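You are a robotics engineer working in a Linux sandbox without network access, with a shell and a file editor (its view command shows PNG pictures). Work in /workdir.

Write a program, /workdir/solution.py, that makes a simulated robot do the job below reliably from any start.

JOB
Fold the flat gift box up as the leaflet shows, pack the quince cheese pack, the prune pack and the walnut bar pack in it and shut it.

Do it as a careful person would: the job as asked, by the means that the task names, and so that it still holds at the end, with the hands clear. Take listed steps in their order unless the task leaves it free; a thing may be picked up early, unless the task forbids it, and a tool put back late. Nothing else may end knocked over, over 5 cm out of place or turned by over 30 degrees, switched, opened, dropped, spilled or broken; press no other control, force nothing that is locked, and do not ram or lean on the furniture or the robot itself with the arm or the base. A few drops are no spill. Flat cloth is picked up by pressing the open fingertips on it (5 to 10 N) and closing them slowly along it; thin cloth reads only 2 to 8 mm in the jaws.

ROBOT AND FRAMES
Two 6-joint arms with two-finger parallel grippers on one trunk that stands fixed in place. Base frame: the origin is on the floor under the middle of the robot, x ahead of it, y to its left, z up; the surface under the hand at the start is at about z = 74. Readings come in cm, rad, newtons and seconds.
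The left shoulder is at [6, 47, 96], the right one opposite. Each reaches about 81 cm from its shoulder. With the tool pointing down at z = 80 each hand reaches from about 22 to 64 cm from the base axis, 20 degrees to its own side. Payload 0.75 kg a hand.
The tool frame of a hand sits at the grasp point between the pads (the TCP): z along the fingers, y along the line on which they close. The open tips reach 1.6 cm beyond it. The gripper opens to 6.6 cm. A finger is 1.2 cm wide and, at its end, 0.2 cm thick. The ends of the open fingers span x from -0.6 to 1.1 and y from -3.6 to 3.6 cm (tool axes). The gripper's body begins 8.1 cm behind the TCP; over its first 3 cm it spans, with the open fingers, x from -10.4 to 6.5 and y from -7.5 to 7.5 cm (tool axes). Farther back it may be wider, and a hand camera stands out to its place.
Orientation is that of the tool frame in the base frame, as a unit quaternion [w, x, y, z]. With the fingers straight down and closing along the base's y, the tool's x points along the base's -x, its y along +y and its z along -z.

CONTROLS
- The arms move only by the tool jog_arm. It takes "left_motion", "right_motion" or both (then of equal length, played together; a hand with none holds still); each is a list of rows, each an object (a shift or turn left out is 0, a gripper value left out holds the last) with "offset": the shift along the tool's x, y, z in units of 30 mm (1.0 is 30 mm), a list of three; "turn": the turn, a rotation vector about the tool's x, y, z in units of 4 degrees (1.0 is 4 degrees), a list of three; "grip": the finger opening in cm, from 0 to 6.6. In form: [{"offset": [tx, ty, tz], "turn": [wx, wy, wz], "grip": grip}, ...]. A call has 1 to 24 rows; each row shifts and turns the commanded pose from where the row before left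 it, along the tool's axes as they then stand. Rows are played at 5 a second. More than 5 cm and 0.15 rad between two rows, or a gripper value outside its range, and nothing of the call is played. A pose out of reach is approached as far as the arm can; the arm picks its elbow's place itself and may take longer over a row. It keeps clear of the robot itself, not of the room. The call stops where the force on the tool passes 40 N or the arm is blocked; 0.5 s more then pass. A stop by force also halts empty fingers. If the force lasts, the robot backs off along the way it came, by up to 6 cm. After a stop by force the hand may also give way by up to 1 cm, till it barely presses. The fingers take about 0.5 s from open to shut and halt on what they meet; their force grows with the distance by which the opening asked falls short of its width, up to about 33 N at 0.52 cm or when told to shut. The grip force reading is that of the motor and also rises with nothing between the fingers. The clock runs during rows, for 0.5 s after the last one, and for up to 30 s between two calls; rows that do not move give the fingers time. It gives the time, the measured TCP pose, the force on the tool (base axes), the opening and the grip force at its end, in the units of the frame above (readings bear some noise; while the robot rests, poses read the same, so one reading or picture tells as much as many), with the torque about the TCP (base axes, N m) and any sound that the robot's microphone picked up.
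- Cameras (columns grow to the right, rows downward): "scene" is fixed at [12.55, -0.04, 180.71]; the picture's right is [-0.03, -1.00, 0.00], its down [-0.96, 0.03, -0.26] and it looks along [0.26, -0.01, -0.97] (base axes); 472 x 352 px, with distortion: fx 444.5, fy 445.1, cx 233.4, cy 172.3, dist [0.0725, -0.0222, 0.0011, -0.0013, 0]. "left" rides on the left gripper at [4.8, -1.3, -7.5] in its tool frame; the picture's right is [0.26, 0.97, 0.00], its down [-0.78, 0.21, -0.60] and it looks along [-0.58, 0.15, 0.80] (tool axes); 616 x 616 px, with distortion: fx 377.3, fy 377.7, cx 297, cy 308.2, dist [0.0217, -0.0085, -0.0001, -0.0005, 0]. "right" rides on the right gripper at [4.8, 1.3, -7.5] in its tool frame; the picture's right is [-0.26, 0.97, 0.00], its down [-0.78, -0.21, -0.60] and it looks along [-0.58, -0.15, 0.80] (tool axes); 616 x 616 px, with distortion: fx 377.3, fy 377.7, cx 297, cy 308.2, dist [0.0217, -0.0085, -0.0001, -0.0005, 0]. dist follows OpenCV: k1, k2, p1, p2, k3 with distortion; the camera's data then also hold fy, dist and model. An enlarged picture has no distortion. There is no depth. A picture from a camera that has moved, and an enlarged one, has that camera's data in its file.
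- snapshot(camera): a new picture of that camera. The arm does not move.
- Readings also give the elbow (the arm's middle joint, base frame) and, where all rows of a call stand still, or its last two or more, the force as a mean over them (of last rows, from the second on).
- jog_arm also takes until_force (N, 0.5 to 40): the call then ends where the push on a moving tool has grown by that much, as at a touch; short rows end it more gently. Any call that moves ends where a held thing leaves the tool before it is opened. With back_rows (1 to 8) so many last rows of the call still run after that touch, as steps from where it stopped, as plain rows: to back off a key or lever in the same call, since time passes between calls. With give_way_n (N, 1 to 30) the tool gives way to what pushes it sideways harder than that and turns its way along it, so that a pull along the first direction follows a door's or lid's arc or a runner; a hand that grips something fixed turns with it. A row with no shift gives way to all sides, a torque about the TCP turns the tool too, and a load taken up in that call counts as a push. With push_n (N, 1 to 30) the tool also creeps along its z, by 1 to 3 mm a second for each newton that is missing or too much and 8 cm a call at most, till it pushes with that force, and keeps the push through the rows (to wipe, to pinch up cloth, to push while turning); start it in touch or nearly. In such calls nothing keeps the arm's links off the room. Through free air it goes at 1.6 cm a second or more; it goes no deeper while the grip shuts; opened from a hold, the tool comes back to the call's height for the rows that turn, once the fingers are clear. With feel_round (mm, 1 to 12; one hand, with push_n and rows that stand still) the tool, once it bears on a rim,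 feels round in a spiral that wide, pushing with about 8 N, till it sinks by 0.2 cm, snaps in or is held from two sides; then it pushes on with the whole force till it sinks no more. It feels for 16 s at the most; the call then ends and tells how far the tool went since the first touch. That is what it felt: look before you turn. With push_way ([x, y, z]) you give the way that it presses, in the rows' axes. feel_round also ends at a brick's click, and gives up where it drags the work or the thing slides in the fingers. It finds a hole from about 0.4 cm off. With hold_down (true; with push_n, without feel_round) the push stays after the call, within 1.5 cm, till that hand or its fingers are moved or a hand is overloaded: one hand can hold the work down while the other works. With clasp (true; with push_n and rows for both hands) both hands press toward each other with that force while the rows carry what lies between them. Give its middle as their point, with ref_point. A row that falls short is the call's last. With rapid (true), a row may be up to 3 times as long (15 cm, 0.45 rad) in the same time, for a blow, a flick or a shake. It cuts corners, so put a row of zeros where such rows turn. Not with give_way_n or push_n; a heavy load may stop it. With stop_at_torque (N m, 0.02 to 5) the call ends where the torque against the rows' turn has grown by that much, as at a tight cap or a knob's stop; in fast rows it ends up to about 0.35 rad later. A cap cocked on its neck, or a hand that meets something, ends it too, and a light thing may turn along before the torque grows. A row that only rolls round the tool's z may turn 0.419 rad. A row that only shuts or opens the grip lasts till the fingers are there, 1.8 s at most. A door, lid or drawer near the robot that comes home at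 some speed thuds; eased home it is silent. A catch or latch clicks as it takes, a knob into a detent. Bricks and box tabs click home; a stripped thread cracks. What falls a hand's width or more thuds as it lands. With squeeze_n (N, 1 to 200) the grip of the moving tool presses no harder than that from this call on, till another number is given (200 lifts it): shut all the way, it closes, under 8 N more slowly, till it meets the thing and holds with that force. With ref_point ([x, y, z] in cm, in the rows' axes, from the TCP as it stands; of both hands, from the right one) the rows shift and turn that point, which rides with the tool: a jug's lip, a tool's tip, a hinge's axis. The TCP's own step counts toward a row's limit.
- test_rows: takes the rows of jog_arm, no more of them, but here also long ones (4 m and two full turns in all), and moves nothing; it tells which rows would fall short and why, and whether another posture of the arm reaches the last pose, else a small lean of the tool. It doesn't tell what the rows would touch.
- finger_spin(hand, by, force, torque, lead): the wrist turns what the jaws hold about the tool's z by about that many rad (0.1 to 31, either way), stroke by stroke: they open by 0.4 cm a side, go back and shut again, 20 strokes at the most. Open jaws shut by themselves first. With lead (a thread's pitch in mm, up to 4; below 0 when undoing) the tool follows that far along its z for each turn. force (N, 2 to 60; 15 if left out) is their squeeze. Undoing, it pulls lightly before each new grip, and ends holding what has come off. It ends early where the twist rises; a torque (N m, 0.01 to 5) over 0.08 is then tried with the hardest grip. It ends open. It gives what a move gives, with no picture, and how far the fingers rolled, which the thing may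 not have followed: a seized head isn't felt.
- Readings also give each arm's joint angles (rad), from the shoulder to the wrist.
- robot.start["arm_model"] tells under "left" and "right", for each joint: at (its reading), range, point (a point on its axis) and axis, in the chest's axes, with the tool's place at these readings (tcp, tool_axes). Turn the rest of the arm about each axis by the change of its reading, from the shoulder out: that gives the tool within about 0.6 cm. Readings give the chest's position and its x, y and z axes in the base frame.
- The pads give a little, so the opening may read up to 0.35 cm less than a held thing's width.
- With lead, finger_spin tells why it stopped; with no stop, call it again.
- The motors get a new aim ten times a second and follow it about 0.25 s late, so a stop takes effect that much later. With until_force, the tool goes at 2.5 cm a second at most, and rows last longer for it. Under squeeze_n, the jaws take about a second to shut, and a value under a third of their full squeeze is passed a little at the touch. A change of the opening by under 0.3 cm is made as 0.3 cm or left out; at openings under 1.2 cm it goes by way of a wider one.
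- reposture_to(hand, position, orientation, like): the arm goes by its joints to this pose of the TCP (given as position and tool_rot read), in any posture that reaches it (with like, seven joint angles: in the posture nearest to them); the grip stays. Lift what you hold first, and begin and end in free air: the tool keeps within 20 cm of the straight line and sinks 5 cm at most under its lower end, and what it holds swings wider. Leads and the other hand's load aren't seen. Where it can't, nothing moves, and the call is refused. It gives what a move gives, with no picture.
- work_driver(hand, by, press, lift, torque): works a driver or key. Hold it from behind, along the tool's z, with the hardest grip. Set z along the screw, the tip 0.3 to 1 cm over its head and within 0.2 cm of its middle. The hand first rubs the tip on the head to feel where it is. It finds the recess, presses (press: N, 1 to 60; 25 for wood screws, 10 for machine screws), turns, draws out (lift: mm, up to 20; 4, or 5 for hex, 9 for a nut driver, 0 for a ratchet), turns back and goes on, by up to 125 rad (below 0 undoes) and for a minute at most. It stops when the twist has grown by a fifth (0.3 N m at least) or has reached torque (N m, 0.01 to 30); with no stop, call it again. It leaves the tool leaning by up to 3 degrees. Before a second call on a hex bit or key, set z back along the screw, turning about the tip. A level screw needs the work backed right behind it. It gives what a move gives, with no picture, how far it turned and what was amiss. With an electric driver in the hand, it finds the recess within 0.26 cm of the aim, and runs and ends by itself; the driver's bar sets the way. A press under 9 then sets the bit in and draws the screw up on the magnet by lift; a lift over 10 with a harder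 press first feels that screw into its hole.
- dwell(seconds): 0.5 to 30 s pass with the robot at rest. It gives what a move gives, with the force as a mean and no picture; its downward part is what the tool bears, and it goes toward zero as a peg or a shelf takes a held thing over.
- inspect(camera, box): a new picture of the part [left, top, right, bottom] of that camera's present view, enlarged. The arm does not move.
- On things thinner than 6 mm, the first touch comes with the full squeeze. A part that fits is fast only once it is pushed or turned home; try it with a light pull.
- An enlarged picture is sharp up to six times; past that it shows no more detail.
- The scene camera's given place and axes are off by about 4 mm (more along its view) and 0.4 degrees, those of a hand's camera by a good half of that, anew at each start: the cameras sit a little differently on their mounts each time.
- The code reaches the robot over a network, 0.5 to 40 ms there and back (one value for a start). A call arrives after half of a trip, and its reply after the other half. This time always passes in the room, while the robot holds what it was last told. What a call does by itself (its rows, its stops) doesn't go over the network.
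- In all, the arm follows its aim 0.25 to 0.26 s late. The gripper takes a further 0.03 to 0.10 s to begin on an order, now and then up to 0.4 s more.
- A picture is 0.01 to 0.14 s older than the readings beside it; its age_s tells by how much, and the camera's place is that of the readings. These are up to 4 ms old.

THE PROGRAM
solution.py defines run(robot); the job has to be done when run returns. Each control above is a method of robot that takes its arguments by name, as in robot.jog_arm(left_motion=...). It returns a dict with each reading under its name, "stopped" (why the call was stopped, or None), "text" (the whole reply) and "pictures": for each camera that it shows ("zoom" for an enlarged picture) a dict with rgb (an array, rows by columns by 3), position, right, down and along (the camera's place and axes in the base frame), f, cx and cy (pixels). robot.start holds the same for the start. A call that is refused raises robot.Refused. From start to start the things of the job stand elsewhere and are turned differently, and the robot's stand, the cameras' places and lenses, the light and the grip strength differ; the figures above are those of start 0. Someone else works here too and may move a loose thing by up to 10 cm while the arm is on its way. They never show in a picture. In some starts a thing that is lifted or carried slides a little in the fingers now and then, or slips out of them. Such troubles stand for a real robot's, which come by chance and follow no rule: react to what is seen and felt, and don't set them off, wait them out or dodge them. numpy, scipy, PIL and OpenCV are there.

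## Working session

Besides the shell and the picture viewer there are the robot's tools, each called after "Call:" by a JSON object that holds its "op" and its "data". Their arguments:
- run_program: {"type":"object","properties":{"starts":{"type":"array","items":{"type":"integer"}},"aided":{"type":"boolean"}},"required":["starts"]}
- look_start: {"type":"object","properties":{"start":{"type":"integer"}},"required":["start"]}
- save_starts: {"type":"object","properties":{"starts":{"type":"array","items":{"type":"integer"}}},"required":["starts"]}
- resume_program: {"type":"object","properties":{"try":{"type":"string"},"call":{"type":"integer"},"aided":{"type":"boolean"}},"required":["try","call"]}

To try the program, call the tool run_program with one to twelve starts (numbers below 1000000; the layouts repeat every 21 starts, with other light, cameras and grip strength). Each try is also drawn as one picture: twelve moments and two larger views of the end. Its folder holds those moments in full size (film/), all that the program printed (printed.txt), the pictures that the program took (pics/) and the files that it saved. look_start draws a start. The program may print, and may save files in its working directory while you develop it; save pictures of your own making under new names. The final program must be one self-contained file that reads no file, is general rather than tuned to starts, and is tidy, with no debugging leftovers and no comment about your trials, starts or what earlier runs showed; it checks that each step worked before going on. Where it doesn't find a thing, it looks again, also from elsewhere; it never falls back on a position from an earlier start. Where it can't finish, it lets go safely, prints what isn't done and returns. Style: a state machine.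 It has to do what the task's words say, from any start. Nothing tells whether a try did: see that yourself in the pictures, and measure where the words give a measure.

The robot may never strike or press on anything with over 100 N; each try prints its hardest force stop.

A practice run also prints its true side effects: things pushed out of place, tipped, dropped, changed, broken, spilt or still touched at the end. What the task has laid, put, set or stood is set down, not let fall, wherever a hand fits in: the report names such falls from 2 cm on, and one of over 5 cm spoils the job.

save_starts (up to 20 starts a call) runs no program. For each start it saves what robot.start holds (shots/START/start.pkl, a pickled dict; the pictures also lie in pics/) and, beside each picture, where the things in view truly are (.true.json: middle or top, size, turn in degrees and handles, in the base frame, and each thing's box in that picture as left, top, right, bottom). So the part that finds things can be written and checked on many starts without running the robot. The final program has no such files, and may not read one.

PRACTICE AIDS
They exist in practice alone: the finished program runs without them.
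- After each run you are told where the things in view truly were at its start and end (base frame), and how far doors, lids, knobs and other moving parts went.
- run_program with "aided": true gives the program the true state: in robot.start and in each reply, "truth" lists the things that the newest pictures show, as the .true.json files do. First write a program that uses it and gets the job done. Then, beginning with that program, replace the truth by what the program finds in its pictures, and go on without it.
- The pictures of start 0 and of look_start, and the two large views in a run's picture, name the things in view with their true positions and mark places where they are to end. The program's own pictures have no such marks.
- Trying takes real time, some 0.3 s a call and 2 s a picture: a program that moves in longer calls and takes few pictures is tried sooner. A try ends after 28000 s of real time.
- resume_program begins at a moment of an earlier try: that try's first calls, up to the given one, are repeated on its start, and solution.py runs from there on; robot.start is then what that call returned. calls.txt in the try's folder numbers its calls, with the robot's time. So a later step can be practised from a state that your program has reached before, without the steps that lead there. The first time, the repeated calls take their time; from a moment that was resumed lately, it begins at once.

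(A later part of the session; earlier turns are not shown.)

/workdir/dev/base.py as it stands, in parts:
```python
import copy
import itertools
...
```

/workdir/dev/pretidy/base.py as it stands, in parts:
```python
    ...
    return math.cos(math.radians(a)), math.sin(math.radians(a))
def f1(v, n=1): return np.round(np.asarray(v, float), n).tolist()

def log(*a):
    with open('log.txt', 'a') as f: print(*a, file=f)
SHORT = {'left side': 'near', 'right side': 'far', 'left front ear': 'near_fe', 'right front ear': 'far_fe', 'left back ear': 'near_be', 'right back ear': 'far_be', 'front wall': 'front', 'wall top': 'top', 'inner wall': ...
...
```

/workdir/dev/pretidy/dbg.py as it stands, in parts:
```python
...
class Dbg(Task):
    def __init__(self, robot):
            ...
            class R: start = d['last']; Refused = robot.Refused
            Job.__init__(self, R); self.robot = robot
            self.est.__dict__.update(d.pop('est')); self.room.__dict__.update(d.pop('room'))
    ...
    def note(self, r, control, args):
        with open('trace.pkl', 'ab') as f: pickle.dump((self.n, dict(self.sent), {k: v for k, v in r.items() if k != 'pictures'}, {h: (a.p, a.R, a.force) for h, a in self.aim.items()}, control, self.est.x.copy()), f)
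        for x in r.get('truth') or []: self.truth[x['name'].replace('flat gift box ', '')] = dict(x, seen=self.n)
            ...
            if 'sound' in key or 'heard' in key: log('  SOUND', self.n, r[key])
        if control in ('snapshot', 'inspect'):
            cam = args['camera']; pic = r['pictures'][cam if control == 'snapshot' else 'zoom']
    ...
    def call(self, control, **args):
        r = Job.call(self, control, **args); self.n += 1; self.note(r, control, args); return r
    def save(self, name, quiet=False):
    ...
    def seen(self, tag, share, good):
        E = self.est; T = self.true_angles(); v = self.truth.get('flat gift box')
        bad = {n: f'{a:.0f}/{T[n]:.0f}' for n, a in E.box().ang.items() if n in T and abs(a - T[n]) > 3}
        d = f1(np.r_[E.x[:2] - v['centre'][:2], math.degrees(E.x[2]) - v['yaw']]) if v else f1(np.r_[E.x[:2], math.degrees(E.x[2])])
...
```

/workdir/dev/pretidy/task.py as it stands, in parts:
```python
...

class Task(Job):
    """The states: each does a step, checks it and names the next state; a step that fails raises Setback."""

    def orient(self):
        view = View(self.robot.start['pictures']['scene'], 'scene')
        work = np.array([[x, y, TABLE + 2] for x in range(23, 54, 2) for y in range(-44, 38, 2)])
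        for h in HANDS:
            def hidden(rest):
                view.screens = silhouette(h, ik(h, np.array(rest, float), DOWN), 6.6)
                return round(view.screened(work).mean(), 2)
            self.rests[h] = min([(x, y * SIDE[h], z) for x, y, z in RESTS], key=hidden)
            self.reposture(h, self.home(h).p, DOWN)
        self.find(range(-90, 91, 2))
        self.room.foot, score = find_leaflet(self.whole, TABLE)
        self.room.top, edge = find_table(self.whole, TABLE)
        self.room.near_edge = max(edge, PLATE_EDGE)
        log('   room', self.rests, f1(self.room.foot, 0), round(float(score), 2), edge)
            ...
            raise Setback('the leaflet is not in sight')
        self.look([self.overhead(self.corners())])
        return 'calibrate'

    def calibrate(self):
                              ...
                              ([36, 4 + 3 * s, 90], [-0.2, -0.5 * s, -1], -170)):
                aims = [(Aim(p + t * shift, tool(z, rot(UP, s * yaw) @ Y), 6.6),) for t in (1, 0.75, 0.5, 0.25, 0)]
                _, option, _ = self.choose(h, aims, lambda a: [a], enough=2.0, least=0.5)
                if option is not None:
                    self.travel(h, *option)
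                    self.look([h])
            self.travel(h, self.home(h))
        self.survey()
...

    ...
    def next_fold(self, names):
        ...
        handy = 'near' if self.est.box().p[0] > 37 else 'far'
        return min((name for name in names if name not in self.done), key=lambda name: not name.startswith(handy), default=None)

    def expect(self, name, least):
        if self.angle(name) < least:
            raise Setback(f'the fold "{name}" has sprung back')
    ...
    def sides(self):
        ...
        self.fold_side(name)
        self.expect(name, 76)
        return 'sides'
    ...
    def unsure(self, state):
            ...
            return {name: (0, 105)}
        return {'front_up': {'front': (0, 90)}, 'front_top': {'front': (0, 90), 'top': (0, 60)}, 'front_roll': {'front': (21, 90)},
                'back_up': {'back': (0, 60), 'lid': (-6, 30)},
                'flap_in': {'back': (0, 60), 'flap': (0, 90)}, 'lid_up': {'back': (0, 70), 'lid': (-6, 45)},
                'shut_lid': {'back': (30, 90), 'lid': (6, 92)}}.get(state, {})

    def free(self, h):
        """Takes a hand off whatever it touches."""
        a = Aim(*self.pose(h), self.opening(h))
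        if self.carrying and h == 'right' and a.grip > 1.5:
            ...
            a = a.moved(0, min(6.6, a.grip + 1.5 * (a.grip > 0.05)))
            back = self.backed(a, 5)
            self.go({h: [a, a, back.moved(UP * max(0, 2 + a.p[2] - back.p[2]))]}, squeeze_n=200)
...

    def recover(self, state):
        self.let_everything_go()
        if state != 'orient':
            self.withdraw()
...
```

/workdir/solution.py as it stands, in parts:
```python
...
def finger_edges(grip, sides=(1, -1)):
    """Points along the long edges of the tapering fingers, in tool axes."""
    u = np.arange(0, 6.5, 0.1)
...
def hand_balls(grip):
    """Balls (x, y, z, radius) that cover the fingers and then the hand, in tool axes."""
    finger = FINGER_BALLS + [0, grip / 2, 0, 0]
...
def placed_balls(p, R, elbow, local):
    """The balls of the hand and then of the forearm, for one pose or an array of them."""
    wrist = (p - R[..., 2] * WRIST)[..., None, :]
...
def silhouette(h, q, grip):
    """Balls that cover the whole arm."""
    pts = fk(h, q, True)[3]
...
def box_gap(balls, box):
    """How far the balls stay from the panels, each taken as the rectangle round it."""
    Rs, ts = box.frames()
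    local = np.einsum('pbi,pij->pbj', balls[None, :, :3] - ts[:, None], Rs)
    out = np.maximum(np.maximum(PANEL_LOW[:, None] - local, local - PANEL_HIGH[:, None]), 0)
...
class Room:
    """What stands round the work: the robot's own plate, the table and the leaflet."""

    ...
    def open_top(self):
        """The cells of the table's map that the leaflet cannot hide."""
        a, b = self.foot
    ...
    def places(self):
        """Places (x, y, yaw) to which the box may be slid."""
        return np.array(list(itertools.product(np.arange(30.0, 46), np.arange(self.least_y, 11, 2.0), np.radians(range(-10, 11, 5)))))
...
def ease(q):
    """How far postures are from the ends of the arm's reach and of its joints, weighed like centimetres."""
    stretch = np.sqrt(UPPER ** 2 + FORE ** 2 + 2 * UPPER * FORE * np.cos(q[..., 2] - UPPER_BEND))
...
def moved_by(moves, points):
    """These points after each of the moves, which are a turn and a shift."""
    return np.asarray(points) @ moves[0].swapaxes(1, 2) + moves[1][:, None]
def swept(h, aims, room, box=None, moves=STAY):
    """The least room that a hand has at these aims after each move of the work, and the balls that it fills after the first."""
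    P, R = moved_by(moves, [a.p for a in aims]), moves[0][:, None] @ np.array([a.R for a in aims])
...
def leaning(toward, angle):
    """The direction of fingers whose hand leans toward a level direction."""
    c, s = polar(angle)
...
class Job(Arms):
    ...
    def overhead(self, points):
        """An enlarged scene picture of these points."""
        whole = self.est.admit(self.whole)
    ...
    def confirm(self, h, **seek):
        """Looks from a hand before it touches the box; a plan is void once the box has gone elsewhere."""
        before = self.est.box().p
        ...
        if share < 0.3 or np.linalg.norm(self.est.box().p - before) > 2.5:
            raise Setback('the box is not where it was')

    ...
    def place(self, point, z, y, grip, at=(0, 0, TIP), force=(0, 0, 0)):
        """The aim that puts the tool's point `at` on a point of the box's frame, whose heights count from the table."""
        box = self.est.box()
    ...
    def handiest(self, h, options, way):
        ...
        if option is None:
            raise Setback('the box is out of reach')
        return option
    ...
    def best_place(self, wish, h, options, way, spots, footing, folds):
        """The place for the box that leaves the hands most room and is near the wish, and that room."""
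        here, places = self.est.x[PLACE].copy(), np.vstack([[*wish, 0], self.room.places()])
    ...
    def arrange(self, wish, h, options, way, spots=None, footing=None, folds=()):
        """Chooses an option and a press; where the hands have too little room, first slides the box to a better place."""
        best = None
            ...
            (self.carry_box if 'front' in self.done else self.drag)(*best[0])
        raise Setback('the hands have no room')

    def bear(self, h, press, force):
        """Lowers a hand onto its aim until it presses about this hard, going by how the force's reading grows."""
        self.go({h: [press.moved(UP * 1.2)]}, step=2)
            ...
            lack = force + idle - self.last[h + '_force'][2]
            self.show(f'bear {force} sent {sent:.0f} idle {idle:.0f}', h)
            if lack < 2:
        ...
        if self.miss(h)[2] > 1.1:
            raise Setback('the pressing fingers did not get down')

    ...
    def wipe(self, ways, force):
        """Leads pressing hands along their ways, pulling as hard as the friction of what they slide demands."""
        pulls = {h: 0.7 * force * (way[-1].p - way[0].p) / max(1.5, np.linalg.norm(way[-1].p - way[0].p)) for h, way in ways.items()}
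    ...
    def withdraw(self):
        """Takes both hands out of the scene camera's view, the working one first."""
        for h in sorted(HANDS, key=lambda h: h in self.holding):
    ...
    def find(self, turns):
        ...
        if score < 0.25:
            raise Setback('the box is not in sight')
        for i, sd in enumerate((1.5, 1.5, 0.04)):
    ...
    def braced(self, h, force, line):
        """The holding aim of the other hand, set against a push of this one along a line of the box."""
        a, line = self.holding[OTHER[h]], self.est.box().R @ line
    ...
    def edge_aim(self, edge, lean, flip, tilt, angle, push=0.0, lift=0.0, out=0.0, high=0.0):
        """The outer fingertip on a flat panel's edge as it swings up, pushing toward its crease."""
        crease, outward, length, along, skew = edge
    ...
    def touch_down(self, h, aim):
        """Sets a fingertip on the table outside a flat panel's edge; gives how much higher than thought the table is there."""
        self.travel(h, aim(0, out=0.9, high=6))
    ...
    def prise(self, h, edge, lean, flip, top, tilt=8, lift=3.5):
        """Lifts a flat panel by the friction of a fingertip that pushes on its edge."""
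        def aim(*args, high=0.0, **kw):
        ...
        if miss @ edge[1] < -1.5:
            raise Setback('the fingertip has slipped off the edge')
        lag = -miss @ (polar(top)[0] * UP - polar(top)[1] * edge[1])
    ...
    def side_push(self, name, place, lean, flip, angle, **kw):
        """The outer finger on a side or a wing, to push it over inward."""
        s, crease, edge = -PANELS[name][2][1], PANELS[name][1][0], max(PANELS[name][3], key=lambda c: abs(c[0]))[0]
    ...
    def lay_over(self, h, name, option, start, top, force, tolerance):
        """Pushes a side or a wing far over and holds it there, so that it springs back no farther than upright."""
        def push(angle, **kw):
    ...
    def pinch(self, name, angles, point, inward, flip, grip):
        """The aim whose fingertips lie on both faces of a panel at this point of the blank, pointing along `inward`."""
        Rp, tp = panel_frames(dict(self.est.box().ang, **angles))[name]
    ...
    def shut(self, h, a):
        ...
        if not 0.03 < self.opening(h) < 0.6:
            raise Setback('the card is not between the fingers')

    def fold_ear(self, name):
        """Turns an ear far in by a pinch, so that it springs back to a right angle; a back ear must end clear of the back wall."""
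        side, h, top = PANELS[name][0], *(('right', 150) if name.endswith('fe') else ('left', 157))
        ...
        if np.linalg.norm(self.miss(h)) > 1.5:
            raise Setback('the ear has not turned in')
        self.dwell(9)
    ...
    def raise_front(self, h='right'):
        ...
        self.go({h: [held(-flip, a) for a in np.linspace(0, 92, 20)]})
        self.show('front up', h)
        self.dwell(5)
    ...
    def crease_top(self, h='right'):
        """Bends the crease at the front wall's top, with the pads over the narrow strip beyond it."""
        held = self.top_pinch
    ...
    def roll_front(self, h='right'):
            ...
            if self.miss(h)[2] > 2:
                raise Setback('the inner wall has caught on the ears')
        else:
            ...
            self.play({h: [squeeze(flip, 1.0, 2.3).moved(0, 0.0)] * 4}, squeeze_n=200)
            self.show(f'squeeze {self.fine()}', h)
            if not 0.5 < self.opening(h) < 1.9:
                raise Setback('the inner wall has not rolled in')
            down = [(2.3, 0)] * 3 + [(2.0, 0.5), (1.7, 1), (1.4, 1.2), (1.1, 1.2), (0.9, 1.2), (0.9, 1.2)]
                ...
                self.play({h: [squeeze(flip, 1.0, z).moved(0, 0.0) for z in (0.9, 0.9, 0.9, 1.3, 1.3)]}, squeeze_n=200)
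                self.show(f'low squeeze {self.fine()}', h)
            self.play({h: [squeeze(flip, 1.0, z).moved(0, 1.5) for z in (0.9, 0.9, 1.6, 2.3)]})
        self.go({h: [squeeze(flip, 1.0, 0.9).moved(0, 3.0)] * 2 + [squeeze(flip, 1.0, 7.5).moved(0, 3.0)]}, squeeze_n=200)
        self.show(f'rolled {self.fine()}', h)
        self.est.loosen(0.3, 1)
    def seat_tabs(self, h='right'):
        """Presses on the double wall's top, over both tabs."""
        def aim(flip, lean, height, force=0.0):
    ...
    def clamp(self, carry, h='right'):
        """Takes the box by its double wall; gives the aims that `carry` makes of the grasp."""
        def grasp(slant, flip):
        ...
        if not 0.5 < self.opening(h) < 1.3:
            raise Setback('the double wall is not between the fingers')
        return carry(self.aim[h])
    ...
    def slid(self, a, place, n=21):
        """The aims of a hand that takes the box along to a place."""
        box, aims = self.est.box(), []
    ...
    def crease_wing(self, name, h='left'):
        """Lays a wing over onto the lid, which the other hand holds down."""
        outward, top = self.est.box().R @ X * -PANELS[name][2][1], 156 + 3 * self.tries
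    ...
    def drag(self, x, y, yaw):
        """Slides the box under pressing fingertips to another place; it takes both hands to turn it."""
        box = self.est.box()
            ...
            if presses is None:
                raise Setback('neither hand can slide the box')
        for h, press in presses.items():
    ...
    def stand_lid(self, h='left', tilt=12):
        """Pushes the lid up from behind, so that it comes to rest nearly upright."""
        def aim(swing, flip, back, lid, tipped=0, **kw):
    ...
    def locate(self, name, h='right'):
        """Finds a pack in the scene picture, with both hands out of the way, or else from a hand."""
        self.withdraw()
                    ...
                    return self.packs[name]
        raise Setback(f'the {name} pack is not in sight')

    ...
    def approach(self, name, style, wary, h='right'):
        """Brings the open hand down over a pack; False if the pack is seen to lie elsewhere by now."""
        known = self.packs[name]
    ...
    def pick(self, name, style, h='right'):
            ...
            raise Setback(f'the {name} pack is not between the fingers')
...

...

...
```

```bash
cd /workdir/dev
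cat > plan.py <<'EOF'
# ---------------------------------------------------------------- room for the hands

HANDS = ('left', 'right')
OTHER = {'left': 'right', 'right': 'left'}
SIDE = {'left': 1, 'right': -1}
TIP = 1.6
PLATE_EDGE, PLATE_Z = 17.3, (84.0, 88.0)
HAND_BALLS = np.array([[0, -5.4, -9, 2.9], [0, -1.8, -9, 2.9], [0, 1.8, -9, 2.9], [0, 5.4, -9, 2.9], [5, 0, -8.3, 2.0],
                       [-8.3, 0, -11.3, 2.9], [-4, 0, -11.5, 2.2], [0, 0, -13, 3.0], [0, 0, -17, 3.3], [0, 0, -20, 3.7]])
FINGER_BALLS = np.array([[0, 0.25, 0.9, 0.6], [0, 0.55, -0.8, 1.15], [0, 1.0, -3.0, 1.8], [0, 1.5, -5.6, 2.4]])
FINGERS = 2 * len(FINGER_BALLS)
RADII = np.r_[FINGER_BALLS[:, 3], FINGER_BALLS[:, 3], HAND_BALLS[:, 3], 4.2, 4.2, [3.6] * 5]
PANEL_LOW = np.array([[*np.min(outline, 0), -CARD / 2] for outline in OUTLINES])
PANEL_HIGH = np.array([[*np.max(outline, 0), CARD / 2] for outline in OUTLINES])
STAY = np.eye(3)[None], np.zeros((1, 3))


class Aim:
    """A pose of the TCP, the opening, and the force that the point `at` (tool axes) is to exert there."""

    def __init__(self, p, R, grip=None, force=(0, 0, 0), at=(0, 0, TIP)):
        self.p, self.R, self.grip = np.array(p, float), R, grip
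        self.force, self.at, self.folds = np.array(force, float), np.array(at, float), {}

    def moved(self, shift, grip=None, force=(0, 0, 0)):
        return Aim(self.p + shift, self.R, self.grip if grip is None else grip, force, self.at)

    def backed(self, distance):
        return self.moved(-self.R[:, 2] * distance)

    def amid(self, folds):
        """Notes how the box is folded by the time of this aim; None if the box moves along with the hand."""
        self.folds = folds
        return self


def leaning(toward, angle):
    """The direction of fingers whose hand leans toward a level direction."""
    c, s = polar(angle)
    return -c * UP - s * unit(toward)


def finger_edges(grip, sides):
    """Points along the long edges of the tapering fingers, in tool axes."""
    u = np.arange(0, 6.5, 0.1)
    return np.vstack([np.column_stack([a * (0.6 + 0.3 * u), s * (grip / 2 + t * (0.2 + 0.4 * u)), TIP - u])
                      for s in sides for a in (1, -1) for t in (0, 1)])


def hand_balls(grip):
    """Balls (x, y, z, radius) that cover the fingers and then the hand, in tool axes."""
    finger = FINGER_BALLS + [0, grip / 2, 0, 0]
    return np.vstack([finger, finger * [1, -1, 1, 1], HAND_BALLS])


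def shanks(balls):
    """Of a hand's balls, those of the fingers without their tips."""
    return np.delete(balls[:FINGERS], [0, FINGERS // 2], 0)


def placed_balls(p, R, elbow, local):
    """The balls of the hand and then of the forearm, for one pose or an array of them."""
    wrist = (p - R[..., 2] * WRIST)[..., None, :]
    forearm = wrist + np.linspace(0.15, 1, 7)[:, None] * (elbow[..., None, :] - wrist)
    centres = np.concatenate([p[..., None, :] + local[..., :3] @ R.swapaxes(-1, -2), forearm], -2)
    return np.concatenate([centres, np.broadcast_to(RADII[:, None], (*centres.shape[:-1], 1))], -1)


def arm_balls(h, q, grip):
    p, R, _, joints = fk(h, q, True)
    return placed_balls(p, R, joints[2], hand_balls(grip))


def silhouette(h, q, grip):
    """Balls that cover the whole arm."""
    shoulder, elbow = fk(h, q, True)[3][1:3]
    return np.vstack([arm_balls(h, q, grip)] + [[*(shoulder + t * (elbow - shoulder)), 4.5] for t in np.linspace(0, 1, 7)])


def gap(a, b):
    return np.min(np.linalg.norm(a[:, None, :3] - b[None, :, :3], axis=2) - a[:, None, 3] - b[None, :, 3])


def plate_gap(balls):
    """How far the balls stay from the plate that carries the arms."""
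    out = np.maximum(balls[..., 0:3:2] - [PLATE_EDGE, PLATE_Z[1]], 0)
    out[..., 1] += np.maximum(PLATE_Z[0] - balls[..., 2], 0)
    return np.min(np.linalg.norm(out, axis=-1) - balls[..., 3], -1)


def box_gap(balls, box):
    """How far the balls stay from the panels, each taken as the rectangle round it."""
    Rs, ts = box.frames()
    local = np.einsum('pbi,pij->pbj', balls[None, :, :3] - ts[:, None], Rs)
    out = np.maximum(np.maximum(PANEL_LOW[:, None] - local, local - PANEL_HIGH[:, None]), 0)
    return np.min(np.linalg.norm(out, axis=2) - balls[:, 3])


class Room:
    """What stands round the work: the robot's own plate, the table and the leaflet."""

    def __init__(self):
        self.top, self.near_edge, self.foot, self.least_y = None, PLATE_EDGE, None, 2.0

    def from_leaflet(self, P):
        """How far points lie along the leaflet's foot, and how far behind it."""
        a, b = self.foot
        along = unit(b - a)
        return (P[..., :2] - a) @ along, (P[..., :2] - a) @ [along[1], -along[0]]

    def leaflet_gap(self, balls):
        if self.foot is None:
            return np.inf
        (along, behind), height = self.from_leaflet(balls), balls[..., 2] - TABLE
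        front = height * math.sin(LEAFLET_LEAN) - behind * math.cos(LEAFLET_LEAN)
        return np.min(np.max([front, -along, along - LEAFLET[0], height - LEAFLET[1]], 0) - balls[..., 3], -1)

    def gap(self, balls):
        """How far an arm's balls stay from everything; the fingers may touch the table."""
        table = np.min(balls[..., FINGERS:, 2] - balls[..., FINGERS:, 3], -1) - TABLE
        return np.minimum(np.minimum(plate_gap(balls) + 0.3, table), self.leaflet_gap(balls) - 0.3)

    def standing(self, corners):
        """How well a box with these corners stands: clear of the leaflet and the robot, with its base on the table."""
        points = np.concatenate([corners, 0 * corners[..., :1]], -1)
        inland = corners[..., :4, 0].min(-1) - self.near_edge
        return np.minimum(np.minimum(self.leaflet_gap(points), plate_gap(points)), inland + 2.5)

    def on_table(self, points):
        i, j = np.clip(np.round((points[:, :2] - MAP_LOW) / CELL).astype(int), 0, np.array(MAP_SHAPE) - 1).T
        return self.top[i, j].all()

    def open_top(self):
        """The cells of the table's map that the leaflet cannot hide."""
        return self.top & (self.from_leaflet(map_points(TABLE))[1] < -1.5).reshape(MAP_SHAPE)

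    def places(self):
        """Places (x, y, yaw) to which the box may be slid."""
        xs, ys = np.arange(30.0, 46), np.arange(self.least_y, 11, 2.0)
        return np.array(list(itertools.product(xs, ys, np.radians(range(-10, 11, 5)))))


def ease(q):
    """How far postures are from the ends of the arm's reach and of its joints, weighed like centimetres."""
    stretch = np.sqrt(UPPER ** 2 + FORE ** 2 + 2 * UPPER * FORE * np.cos(q[..., 2] - UPPER_BEND))
    joints = np.minimum(q - LIMITS[:, 0], LIMITS[:, 1] - q).min(-1)
    return np.min([59.6 - stretch, 12 * (joints - 0.08), 10 * (q[..., 4] - 0.25)], 0)


def moved_by(moves, points):
    """These points after each of the moves, which are a turn and a shift."""
    return np.asarray(points) @ moves[0].swapaxes(1, 2) + moves[1][:, None]


def swept(h, aims, room, box=None, moves=STAY):
    """The least room that a hand has at these aims after each move of the work, and the balls that it fills after the first."""
    P, R = moved_by(moves, [a.p for a in aims]), moves[0][:, None] @ np.array([a.R for a in aims])
    q, elbows, beyond = postures(h, P, R)
    balls = placed_balls(P, R, elbows, np.array([hand_balls(6.6 if a.grip is None else a.grip) for a in aims]))
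    least = np.minimum(ease(np.unwrap(q, axis=1)) - 3 * beyond, room.gap(balls)).min(1)
    for a, filled in zip(aims, balls[0]):
        if box is not None and a.folds is not None:
            least = np.minimum(least, box_gap(filled[FINGERS:], box.bent(a.folds)) + 1.2)
    return least, np.vstack(balls[0])
EOF
cat > arms.py <<'EOF'
# ---------------------------------------------------------------- moving the arms

STIFF = np.array([80.0, 165.0, 130.0, 22.0, 35.0, 18.0])
SLACK = np.array([0.006, 0.012, 0.006, 0.006, 0.003, 0.007])
SAG = np.array([0, 0.042, 0.031, 0.03, 0.06, 0])
DOWN = tool(-UP, Y)


class Setback(Exception):
    """A step did not go as planned."""


def between(a, way, step=2.5, turn=5.5):
    """Aims in short steps from a through the way, each leg straight for its point `at`."""
    aims = []
    for b in way:
        w, start, end = logR(a.R.T @ b.R), a.p + a.R @ b.at, b.p + b.R @ b.at
        n = math.ceil(max(1, np.linalg.norm(end - start) / step, math.degrees(np.linalg.norm(w)) / turn,
                          np.linalg.norm(b.force - a.force) / 6) - 1e-6)
        for t in np.arange(1, n + 1) / n:
            R = a.R @ rotv(w * t)
            grip = b.grip if None in (a.grip, b.grip) else a.grip + (b.grip - a.grip) * t
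            aims.append(Aim(start + (end - start) * t - R @ b.at, R, grip, a.force + (b.force - a.force) * t, b.at))
        a = b
    return aims


def raised(h, a, height):
    """The posture of an aim lifted to this height, drawn toward the shoulder as far as reach demands."""
    q, inward = ik(h, a.p, a.R), unit((MIRROR[h] @ SHOULDER - a.p) * [1, 1, 0])
    for d in range(0, 20, 2):
        up = ik(h, a.p + UP * max(0, height - a.p[2]) + inward * d, a.R, q)
        if up is not None and ease(up) > 0.5:
            return up
    return q


class Arms:
    """Moves the soft arms to true poses: allows for their sag, friction and reading errors, and for wanted forces."""

    def __init__(self, robot):
        self.robot, self.last = robot, robot.start
        self.est, self.room, self.clicks, self.carrying = Estimate(), Room(), 0, False
        self.sent, self.aim, self.q, self.slack = {}, {}, {}, {}
        self.rests = {h: (33, 36 * SIDE[h], 102) for h in HANDS}
        self.bias = {h: np.zeros(6) for h in HANDS}
        for h in HANDS:
            self.adopt(h)

    def call(self, control, **args):
        try:
            reply = getattr(self.robot, control)(**args)
        except self.robot.Refused as refusal:
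            for h in HANDS:
                self.adopt(h, keep_command=True)
            raise Setback(str(refusal)) from None
        if 'left_position' in reply:
            self.last = reply
        self.clicks += str(reply.get('heard')).count('click')
        return reply

    def read(self, h):
        return np.array(self.last[h + '_position'], float), from_quaternion(self.last[h + '_tool_rot'])

    def read_joints(self, h):
        q = np.delete(np.array(self.last[h + '_joint angles'], float), 2)
        exact = ik(h, *self.read(h), q)
        return q if exact is None else exact

    def opening(self, h):
        return self.last[h + '_gripper_width']

    def posture(self, h):
        return self.read_joints(h) + self.est.x[OFFSET[h]]

    def pose(self, h):
        return fk(h, self.posture(h))

    def balls(self, h):
        return arm_balls(h, self.posture(h), self.opening(h))

    def miss(self, h):
        """How far a hand's working point is from its aim."""
        (p, R), a = self.pose(h), self.aim[h]
        return p - a.p + (R - a.R) @ a.at

    def home(self, h):
        return Aim(self.rests[h], DOWN, 6.6)

    def adopt(self, h, keep_command=False):
        """Goes on from where a hand has got to."""
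        self.q[h], self.aim[h], self.slack[h] = self.posture(h), Aim(*self.pose(h)), np.zeros(6)
        if not keep_command:
            self.sent[h] = self.read(h)

    def reposture(self, h):
        """Takes an arm to its rest by its joints."""
        a = self.home(h)
        self.call('reposture_to', hand=h, position=a.p.tolist(), orientation=to_quaternion(a.R))
        self.adopt(h)
        self.sent[h] = a.p, a.R

    def dwell(self, seconds):
        self.call('dwell', seconds=seconds)

    def command(self, h, a):
        """The pose to be sent so that the hand comes to the aim."""
        q = ik(h, a.p, a.R, self.q[h])
        if q is None or (q < LIMITS[:, 0]).any() or (q > LIMITS[:, 1]).any():
            raise Setback('a pose is out of reach')
        self.bias[h] *= math.exp(-np.abs(q - self.q[h]).max() / 0.6)
        self.slack[h] = np.clip(self.slack[h] + 3 * (q - self.q[h]), -SLACK, SLACK)
        self.q[h] = q
        _, _, axes, joints = fk(h, q, True)
        torque = np.cross(axes, a.p + a.R @ a.at - joints) @ a.force / 100
        sag = SAG * (np.cross(axes, a.p - a.R[:, 2] * 10 - joints) @ [0, 0, -0.01])
        return fk(h, q - self.est.x[OFFSET[h]] + self.slack[h] + self.bias[h] - sag + torque / STIFF)

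    def rows_for(self, aims):
        """Each hand's rows through its aims, the poses that they command, and the aim that each row serves."""
        rows, poses, serves = {h: [] for h in aims}, {h: [self.sent[h]] for h in aims}, []
        for i in range(max(map(len, aims.values()))):
            steps = {}
            for h, way in aims.items():
                a = way[min(i, len(way) - 1)]
                (p, R), (p2, R2) = poses[h][-1], self.command(h, a)
                steps[h] = p, R, p2 - p, logR(R.T @ R2), a.grip
            n = max(math.ceil(max(np.linalg.norm(d) / 4.5, np.linalg.norm(w) / 0.14, 1)) for _, _, d, w, _ in steps.values())
            serves += [i] * n
            for h, (p, R, d, w, grip) in steps.items():
                for j in range(1, n + 1):
                    row = {'offset': (poses[h][-1][1].T @ d / n / 3).tolist(), 'turn': (np.degrees(w) / n / 4).tolist()}
                    rows[h].append(row if grip is None else dict(row, grip=float(grip)))
                    poses[h].append((p + d * j / n, R @ rotv(w * j / n)))
        return rows, poses, serves

    def play(self, aims, **options):
        """Sends the hands through their lists of aims; where only card slips from the fingers, they go on."""
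        rows, poses, serves = self.rows_for(aims)
        self.aim.update({h: way[-1] for h, way in aims.items()})
        for k in range(0, len(serves), 24):
            reply = self.call('jog_arm', **{h + '_motion': rows[h][k:k + 24] for h in aims}, **options)
            why = reply['stopped'] or ' '.join(line for line in reply['text'].splitlines() if 'out of reach' in line)
            row = re.search(r'row (\d+)', why)
            played = min(k + (int(row[1]) if row else 24), len(serves))
            self.sent.update({h: poses[h][played] for h in aims})
            if not why:
                continue
            rest = {h: aims[h][min(serves[played - 1], len(aims[h]) - 1):] if h in aims else [self.aim[h]] for h in HANDS}
            for h in HANDS:
                self.adopt(h, keep_command=not reply['stopped'] and h + ' hand' not in why)
            if 'left the tool' not in why or self.carrying:
                raise Setback(why)
            self.play(rest, **options)
            return

    def go(self, ways, step=2.5, turn=5.5, **options):
        """Moves the hands in straight lines through their aims."""
        self.play({h: between(self.aim[h], way, step, turn) for h, way in ways.items()}, **options)

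    def settle(self, h, tolerance=0.15):
        """Corrects what the hand still misses of its aim, in free air."""
        for _ in range(2):
            if np.linalg.norm(self.miss(h)) < tolerance:
                return
            d = self.q[h] - self.posture(h)
            self.bias[h] += 0.6 * d
            self.slack[h] = np.clip(self.slack[h] + d * (np.abs(d) > 0.0015), -SLACK, SLACK)
            self.play({h: [self.aim[h]]})

    def route(self, h, stops, grip):
        """Aims along straight lines in joint space through these postures."""
        aims, a = [], self.q[h]
        for b in stops:
            n = int(np.max(np.abs(b - a) / [0.055, 0.055, 0.07, 0.12, 0.12, 0.135])) + 1
            aims += [Aim(*fk(h, a + (b - a) * (i + 1) / n), grip) for i in range(n)]
            a = b
        return aims

    def crowding(self, h, aims, grip):
        """By how much a route has less room than is wanted, which is less near its ends."""
        other, box, q, rooms = self.balls(OTHER[h]), self.est.box(), self.q[h], []
        for a in aims:
            q = ik(h, a.p, a.R, q)
            balls = arm_balls(h, q, grip)
            height = balls[:FINGERS, 2].min() - TABLE
            rooms.append(min(2.0, self.room.gap(balls), gap(balls, other), box_gap(balls, box), height - 3))
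        k = np.arange(len(rooms))
        wanted = np.minimum(2.0, np.minimum(rooms[0] + 0.3 * k, rooms[-1] + 0.3 * k[::-1]))
        return max(0, np.max(wanted - rooms) - 0.3)

    def travel(self, h, goal):
        """Takes a hand through free air to an aim, by the first of several ways that has room, or else by the best."""
        end = ik(h, goal.p, goal.R)
        if end is None:
            raise Setback('a pose is out of reach')
        here, home, ways = Aim(*fk(h, self.q[h])), ik(h, self.home(h).p, DOWN), [[end]]
        for height in (86, 92, 100):
            a, b = raised(h, here, height), raised(h, goal, height)
            ways += [[a, end], [b, end], [a, b, end], [a, np.r_[home[:5], a[5]], np.r_[home[:5], b[5]], b, end]]
        routes = []
        for stops in ways:
            aims = self.route(h, stops, goal.grip)
            lack = self.crowding(h, [here] + aims, self.opening(h) if goal.grip is None else goal.grip)
            routes.append((len(aims) + 100 * lack, aims))
            if not lack:
                break
        self.play({h: min(routes, key=lambda route: route[0])[1][:-1] + [goal]})
EOF
cat > job.py <<'EOF'
# ---------------------------------------------------------------- looking

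class Eyes(Arms):
    """Takes pictures and keeps the estimate of the box up to date."""

    def __init__(self, robot):
        super().__init__(robot)
        self.packs, self.casts, self.whole = {}, {cam: [] for cam in ('scene', *HANDS)}, None

    def angle(self, name):
        return self.est.x[self.est.index(name)]

    def corners(self):
        return np.vstack(self.est.box().outlines())

    def view(self, cam, region=None):
        if region is None:
            pic = self.call('snapshot', camera=cam)['pictures'][cam]
        else:
            pic = self.call('inspect', camera=cam, box=[int(v) for v in region])['pictures']['zoom']
        view = View(pic, cam) if cam == 'scene' else View(pic, cam, self.read_joints(cam), self.read(cam))
        arms = [self.balls(h)[:FINGERS] if h == cam else silhouette(h, self.posture(h), self.opening(h)) for h in HANDS]
        view.screens = np.vstack(arms) + [0, 0, 0, 0.2]
        self.est.admit(view)
        if len(self.casts[cam]) < 3:
            self.casts[cam] += colour_casts(view)
        view.balance(np.median(self.casts[cam] or [0.0]))
        view.screens = np.vstack([view.screens] + [pack.balls() for pack in self.packs.values()])
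        return view

    def overhead(self, points):
        """An enlarged scene picture of these points."""
        whole = self.est.admit(self.whole)
        u, size = whole.project(points), np.array([whole.w, whole.h])
        half = size * np.clip(np.max((np.ptp(u, axis=0) + 24) / size), 0.17, 1) / 2
        middle = np.clip((u.min(0) + u.max(0)) / 2, half, size - half)
        return self.view('scene', np.r_[middle - half, middle + half])

    def look(self, *views, **seek):
        """Updates the estimate from views or hands' cameras, seeking some folds between two angles; gives the share that matches."""
        views, best = [self.view(view) if view in HANDS else view for view in views], None
        for slack, reaches in ((0.08, (20, 12, 8, 5, 4, 3)), (0.7, (60, 40, 25, 15, 8, 5, 3))):
            est = copy.deepcopy(self.est)
            est.loosen(slack, 2 * slack)
            x = est.fit(views, reaches, skip=[k for name in seek for k in BEYOND[name]])[0] if seek else est.x
            for name, angle in est.scan(views, x, seek).items():
                est.expect(4, **{name: angle})
                x[est.index(name)] = angle
            est.x, est.C, share, good = est.fit(views, (8, 5, 4, 3) if seek else reaches, x)
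            if best is None or good > 1.2 * best[1] + 5:
                best = share, good, est
            if share > 0.6:
                break
        share, good, est = best
        if share > 0.25:
            self.est = est
        self.seen('+'.join(w.cam[0] for w in views) + ('*' if slack > .5 else ''), share, good)
        return share

    def confirm(self, h, **seek):
        """Looks from a hand before it touches the box; a plan is void once the box has gone elsewhere."""
        before = self.est.box().p
        share = self.look(h, **seek)
        if share < 0.3:
            share = self.look(self.overhead(self.corners()))
        if share < 0.3 or np.linalg.norm(self.est.box().p - before) > 2.5:
            raise Setback('the box is not where it was')

    def find(self, turns):
        """Seeks the box on the whole table."""
        self.whole = self.view('scene')
        place, score = find_box(self.whole, self.est.box(), turns)
        log('   find', f1(place, 2), round(float(score), 2))
        if score < 0.25:
            raise Setback('the box is not in sight')
        for i, sd in enumerate((1.5, 1.5, 0.04)):
            self.est.reset(i, place[i], sd)


# ---------------------------------------------------------------- holding and placing the box

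class Handler(Eyes):
    """Chooses ways for the hands, holds the box, and slides it to where they have room."""

    def __init__(self, robot):
        super().__init__(robot)
        self.holding, self.done, self.tries = {}, set(), 0

    def place(self, point, z, y, grip, at=(0, 0, TIP), force=(0, 0, 0)):
        """The aim that puts the tool's point `at` on a point of the box's frame, whose heights count from the table."""
        box = self.est.box()
        R = box.R @ tool(z, y)
        return Aim(box.p - UP * CARD / 2 + box.R @ point - R @ at, R, grip, box.R @ force, at)

    def against(self, name, angles, point, z, y, grip, finger=0, depth=0.0, push=0.0, clear=0.0):
        """The aim at which a finger (0: both) touches a panel's outer face, reaching by a depth past a point of it."""
        Rp, tp = panel_frames({**self.est.box().angles, **angles})[name]
        R, at = tool(z, y), np.array([0, finger * grip / 2, TIP])
        tip = Rp @ [*point, 0] + tp + depth * R[:, 2]
        edges = (tip + (finger_edges(grip, (finger,) if finger else (1, -1)) - at) @ R.T - tp) @ Rp
        over = edges[inside(PANELS[name][3], edges[:, 0], edges[:, 1]), 2]
        tip = tip - Rp[:, 2] * (max(over, default=0) + CARD / 2 + clear)
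        return self.place(tip + UP * CARD / 2, z, y, grip, at, Rp[:, 2] * push)

    def pinch(self, name, angles, point, inward, flip, grip):
        """The aim whose fingertips lie on both faces of a panel at this point of the blank, pointing along `inward`."""
        Rp, tp = panel_frames({**self.est.box().angles, **angles})[name]
        return self.place(Rp @ [*point, 0][:3] + tp + UP * CARD / 2, Rp @ [*inward, 0], flip * Rp[:, 2], grip).amid(angles)

    def presses(self, h, spots, leans=(25, 35, 15, 45)):
        """Aims for pressing on spots of the card with both fingertips, the handier ones first."""
        box = self.est.box()
        shoulder = (MIRROR[h] @ SHOULDER - box.p) @ box.R
        for lean, swing, spot in itertools.product(leans, (0, 30, -30, 60, -60), spots):
            toward = rot(UP, swing) @ unit([*(shoulder[:2] - spot), 0])
            grip = 2.5 if abs(spot[1]) < 9 and self.angle('near_be') > 45 else 5.0
            yield self.place([*spot, CARD + 0.6 * polar(lean)[1]], leaning(toward, lean), np.cross(toward, UP), grip)

    def beside(self, h, spots, box, moves):
        """The presses on these spots, each with its room after each move of the box and with the balls that it fills."""
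        for press in self.presses(h, spots):
            room, filled = swept(h, [press, press.moved(UP * 6)], self.room, box, moves)
            yield np.minimum(room, box_gap(shanks(filled), box) + 0.3), filled, press

    def rank(self, h, options, way, spots, enough, folds, moves):
        """For each move of the box: the room of the first option whose way has enough, that option, and the other hand's press."""
        box, presses = self.est.box().bent(folds), {}
        best, picks = np.full(len(moves[0]), -9.0), [(None, None)] * len(moves[0])
        for option in options:
            room, balls = swept(h, way(*option), self.room, box, moves)
            room = np.minimum(room, enough)
            if spots is not None and (room > best).any():
                where = tuple(spots(*option))
                presses[where] = presses.get(where) or list(self.beside(OTHER[h], where, box, moves))
                choices = ((np.minimum(own, gap(balls, filled) - 0.3), press) for own, filled, press in presses[where])
            else:
                choices = [(room, None)]
            for left, press in choices:
                both = np.minimum(room, left)
                for i in np.flatnonzero(both > best):
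                    best[i], picks[i] = both[i], (option, press)
                if (best >= room).all():
                    break
            if (best >= enough).all():
                break
        return best, picks

    def choose(self, h, options, way, enough=1.0, least=-1.0):
        """The first option whose way has enough room, else the best one; None if even that has too little."""
        (room,), ((option, _),) = self.rank(h, options, way, None, enough, {}, STAY)
        return option if room > least else None

    def handiest(self, h, options, way):
        option = self.choose(h, options, way)
        if option is None:
            raise Setback('the box is out of reach')
        return option

    def visit(self, h, aims, enough=1.0):
        """Takes a hand to the first of these aims that has room; False if none has."""
        option = self.choose(h, [(a,) for a in aims], lambda a: [a], enough, least=0.5)
        if option is not None:
            self.travel(h, *option)
        return option is not None

    def standing(self, moves, footing):
        """How well the box stands after each move; at the points `footing`, a fingertip must not land on the table's edge."""
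        room = self.room.standing(moved_by(moves, self.corners()))
        if footing is not None:
            points = [self.est.box().point('base', *point) for point in footing]
            inland = moved_by(moves, points)[:, :, 0] - self.room.near_edge
            room = np.minimum(room, np.maximum(inland.min(1) - 0.2, -inland.max(1) - 0.9))
        return room

    def best_place(self, wish, h, options, way, spots, footing, folds):
        """The place for the box that leaves the hands most room and is near the wish, and that room."""
        here, places = self.est.x[PLACE].copy(), np.vstack([[*wish, 0], self.room.places()])
        turns = np.array([Rz(yaw) for yaw in places[:, 2]])
        moves = turns, places * [1, 1, 0] - turns @ [*wish, 0]
        self.est.x[PLACE] = places[0]
        rooms = np.minimum(self.rank(h, options, way, spots, 1.8, folds, moves)[0], self.standing(moves, footing))
        self.est.x[PLACE] = here
        best = 1 + np.argmax((rooms - 0.05 * np.linalg.norm((places - places[0]) * [1, 0.7, 15], axis=1))[1:])
        return places[best], rooms[best]

    def arrange(self, wish, h, options, way, spots=None, footing=None, folds=()):
        """Chooses an option and a press; where the hands have too little room, first slides the box to a better place."""
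        place, most = None, None
        for attempt in range(5):
            (room,), (pick,) = self.rank(h, options, way, spots, 1.3, folds, STAY)
            room = min(room, self.standing(STAY, footing)[0], self.est.box().p[1] - self.room.least_y + 2.5)
            log('   choose', h, round(room, 1), pick[0])
            if room >= 0.9:
                return pick
            if place is None:
                place, most = self.best_place(wish, h, options, way, spots, footing, folds)
                log('   place', f1(place, 2), round(most, 1))
            if room > max(-0.3, min(0.9, most - 0.4) - 0.2 * attempt):
                return pick
            if most < -0.3:
                break
            if 'front' in self.done:
                self.carry_box(place)
            else:
                self.drag_box(place)
        raise Setback('the hands have no room')

    def bear(self, h, press, force):
        """Lowers a hand onto its aim until it presses about this hard, going by how the force's reading grows."""
        self.go({h: [press.moved(UP * 1.2)]}, step=2)
        idle, sent = self.last[h + '_force'][2], (force - 5) / 2
        for _ in range(4):
            self.go({h: [press.moved(0, force=-sent * UP)]})
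            lack = force + idle - self.last[h + '_force'][2]
            self.show(f'bear {force} sent {sent:.0f} idle {idle:.0f}', h)
            if lack < 2:
                break
            sent += min(lack / 2 + 1, 5)
        self.holding[h] = self.aim[h]
        if self.miss(h)[2] > 1.1:
            raise Setback('the pressing fingers did not get down')

    def hold(self, h, press, force):
        """Holds the box down."""
        before = self.est.box().p
        self.travel(h, press.moved(UP * 6))
        self.confirm(h)
        self.bear(h, press.moved(self.est.box().p - before), force)

    def braced(self, h, force, line):
        """The holding aim of the other hand, set against a push of this one along a line of the box."""
        a, line = self.holding[OTHER[h]], self.est.box().R @ line
        return a.moved(0, force=a.force - 0.4 * (force @ line) * line)

    def shut(self, h, a):
        """Shuts the fingers on one layer of card."""
        self.play({h: [a.moved(0, 0.0)] * 3})
        if not 0.03 < self.opening(h) < 0.6:
            raise Setback('the card is not between the fingers')

    def clamp(self, carry, h='right'):
        """Takes the box by its double wall; gives the aims that `carry` makes of the grasp."""
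        def grasp(slant, flip):
            return self.pinch('front', {}, (0, -10.8, 0.33), polar(slant)[::-1], flip, 4.5)

        if h in self.holding and self.holding[h].grip == 0:
            return carry(self.holding[h])
        self.let_go(h)
        options = itertools.product((10, 25, 0, -15), (1, -1))
        option = self.handiest(h, options, lambda *o: [grasp(*o)] + carry(grasp(*o))[3::4])
        self.travel(h, grasp(*option).backed(6.5))
        self.confirm(h)
        self.go({h: [grasp(*option)]}, step=1.5)
        self.settle(h)
        self.play({h: [grasp(*option).moved(0, 0.0, -2 * UP)] * 3})
        self.show('clamp', h)
        self.holding[h] = self.aim[h]
        if not 0.5 < self.opening(h) < 1.3:
            raise Setback('the double wall is not between the fingers')
        return carry(self.aim[h])

    def let_go(self, h):
        if self.holding.pop(h, None) is None:
            return
        a = self.aim[h]
        if a.grip == 0:
            loose = a.moved(0, 4.0)
            self.go({h: [loose, loose, loose.backed(6.5)]}, step=2)
        else:
            self.go({h: [a.moved(0, force=np.maximum(a.force, 0) * UP), a.moved(UP * 6)]}, step=2)

    def withdraw(self):
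        """Takes both hands out of the scene camera's view, the working one first."""
        for h in sorted(HANDS, key=lambda h: h in self.holding):
            self.let_go(h)
            if np.linalg.norm(self.aim[h].p - self.home(h).p) > 1:
                self.travel(h, self.home(h))

    def survey(self, **seek):
        """Looks at the whole box from above; where it is not found in its place, seeks it on the whole table."""
        self.withdraw()
        before = copy.deepcopy(self.est)
        share = self.look(self.overhead(self.corners()), **seek)
        if share < 0.5:
            first, self.est = self.est, before
            self.find(range(-40, 41, 2))
            if self.look(self.overhead(self.corners()), **seek) < share:
                self.est = first

    def tipped(self, a, tilts):
        """The aims of a hand that holds the box and tips it about its front foot."""
        box = self.est.box()
        pivot, turns = box.p + box.R @ FRONT_FOOT, [rot(box.R @ X, tilt) for tilt in tilts]
        return [Aim(pivot + turn @ (a.p - pivot), turn @ a.R, a.grip, a.force).amid({'tilt': tilt})
                for turn, tilt in zip(turns, tilts)]

    def slid(self, a, place, n=21):
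        """The aims of a hand that takes the box along to a place."""
        box, aims = self.est.box(), []
        for t in np.linspace(0, 1, n):
            turn, shift = Rz((place[2] - box.yaw) * t), t * np.r_[place[:2] - box.p[:2], 0]
            aims.append(Aim(box.p + shift + turn @ (a.p - box.p), turn @ a.R, a.grip, a.force).amid(None))
        return aims

    def wipe(self, ways, force):
        """Leads pressing hands along their ways, pulling as hard as the friction of what they slide demands."""
        def pulling(way):
            shift = way[-1].p - way[0].p
            pull = 0.7 * force * shift / max(1.5, np.linalg.norm(shift))
            return [a.moved(0, force=a.force + pull * min(1, i / 4)) for i, a in enumerate(way)]

        self.play({h: pulling(way) for h, way in ways.items()})
        self.show('wiped', 'both')
        self.play({h: [self.aim[h].moved(-self.miss(h) * [1, 1, 0], force=self.aim[h].force)] for h in ways})
        self.aim.update({h: way[-1] for h, way in ways.items()})
        self.show('dragged', 'both')

    def dragging_press(self, h, spots, place):
        """A press on one of these spots that has room all the way to a place, or None."""
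        box, most, best = self.est.box(), 0.0, None
        for press in self.presses(h, spots, (15, 25, 35, 45)):
            (room,), filled = swept(h, [press], self.room, box)
            room = min(room, box_gap(shanks(filled), box) + 0.3, *swept(h, self.slid(press, place, 3), self.room)[0])
            if room > most:
                most, best = room, press
            if most >= 1:
                break
        return best

    def drag_box(self, place):
        """Slides the box under pressing fingertips to another place; it takes both hands to turn it."""
        lid_flat, front_flat = abs(self.angle('back')) + abs(self.angle('lid')) < 8, self.angle('front') < 8
        spots = {'right': [(x, -14 if front_flat else -2) for x in (0, -3)], 'left': [(x, 22) for x in (0, -3) if lid_flat]}
        presses = {h: self.dragging_press(h, spots[h], place) for h in spots}
        if None in presses.values():
            place = np.r_[place[:2], self.est.box().yaw]
            singles = ({h: self.dragging_press(h, [(0, 0), (-3, 3 * SIDE[h])], place)} for h in HANDS)
            presses = next((single for single in singles if None not in single.values()), None)
        if presses is None:
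            raise Setback('neither hand can slide the box')
        for h, press in presses.items():
            self.hold(h, press, 7)
        self.wipe({h: self.slid(self.aim[h], place) for h in presses}, 7)
        self.est.x[PLACE] = place
        self.est.loosen(1, 3)
        self.survey()

    def carry_box(self, place, h='right'):
        """Slides the box by its double wall to another place."""
        self.withdraw()
        self.go({h: self.clamp(lambda a: self.slid(a, place), h)})
        self.holding[h] = self.aim[h]
        self.est.x[PLACE] = place
        self.est.loosen(0.7, 2)
        self.survey()


# ---------------------------------------------------------------- folding

class Edge:
    """The free edge of a flat panel: a point of its crease, the ways outward and along it, its reach, and the push's skew."""

    def __init__(self, crease, outward, along, reach, skew=0.0):
        self.crease, self.outward, self.along, self.reach, self.skew = np.array(crease), outward, along, reach, skew


FLIPS = [(1,), (-1,)]
FRONT_EDGE = Edge((0, -14.93, 0), -Y, X, 4.79)
FRONT_HOLDS = [(0, 3), (0, 1), (2, 3), (0, 5)]
LID_FLAT = {'back': 0, 'lid': 0}


def outward_sign(name):
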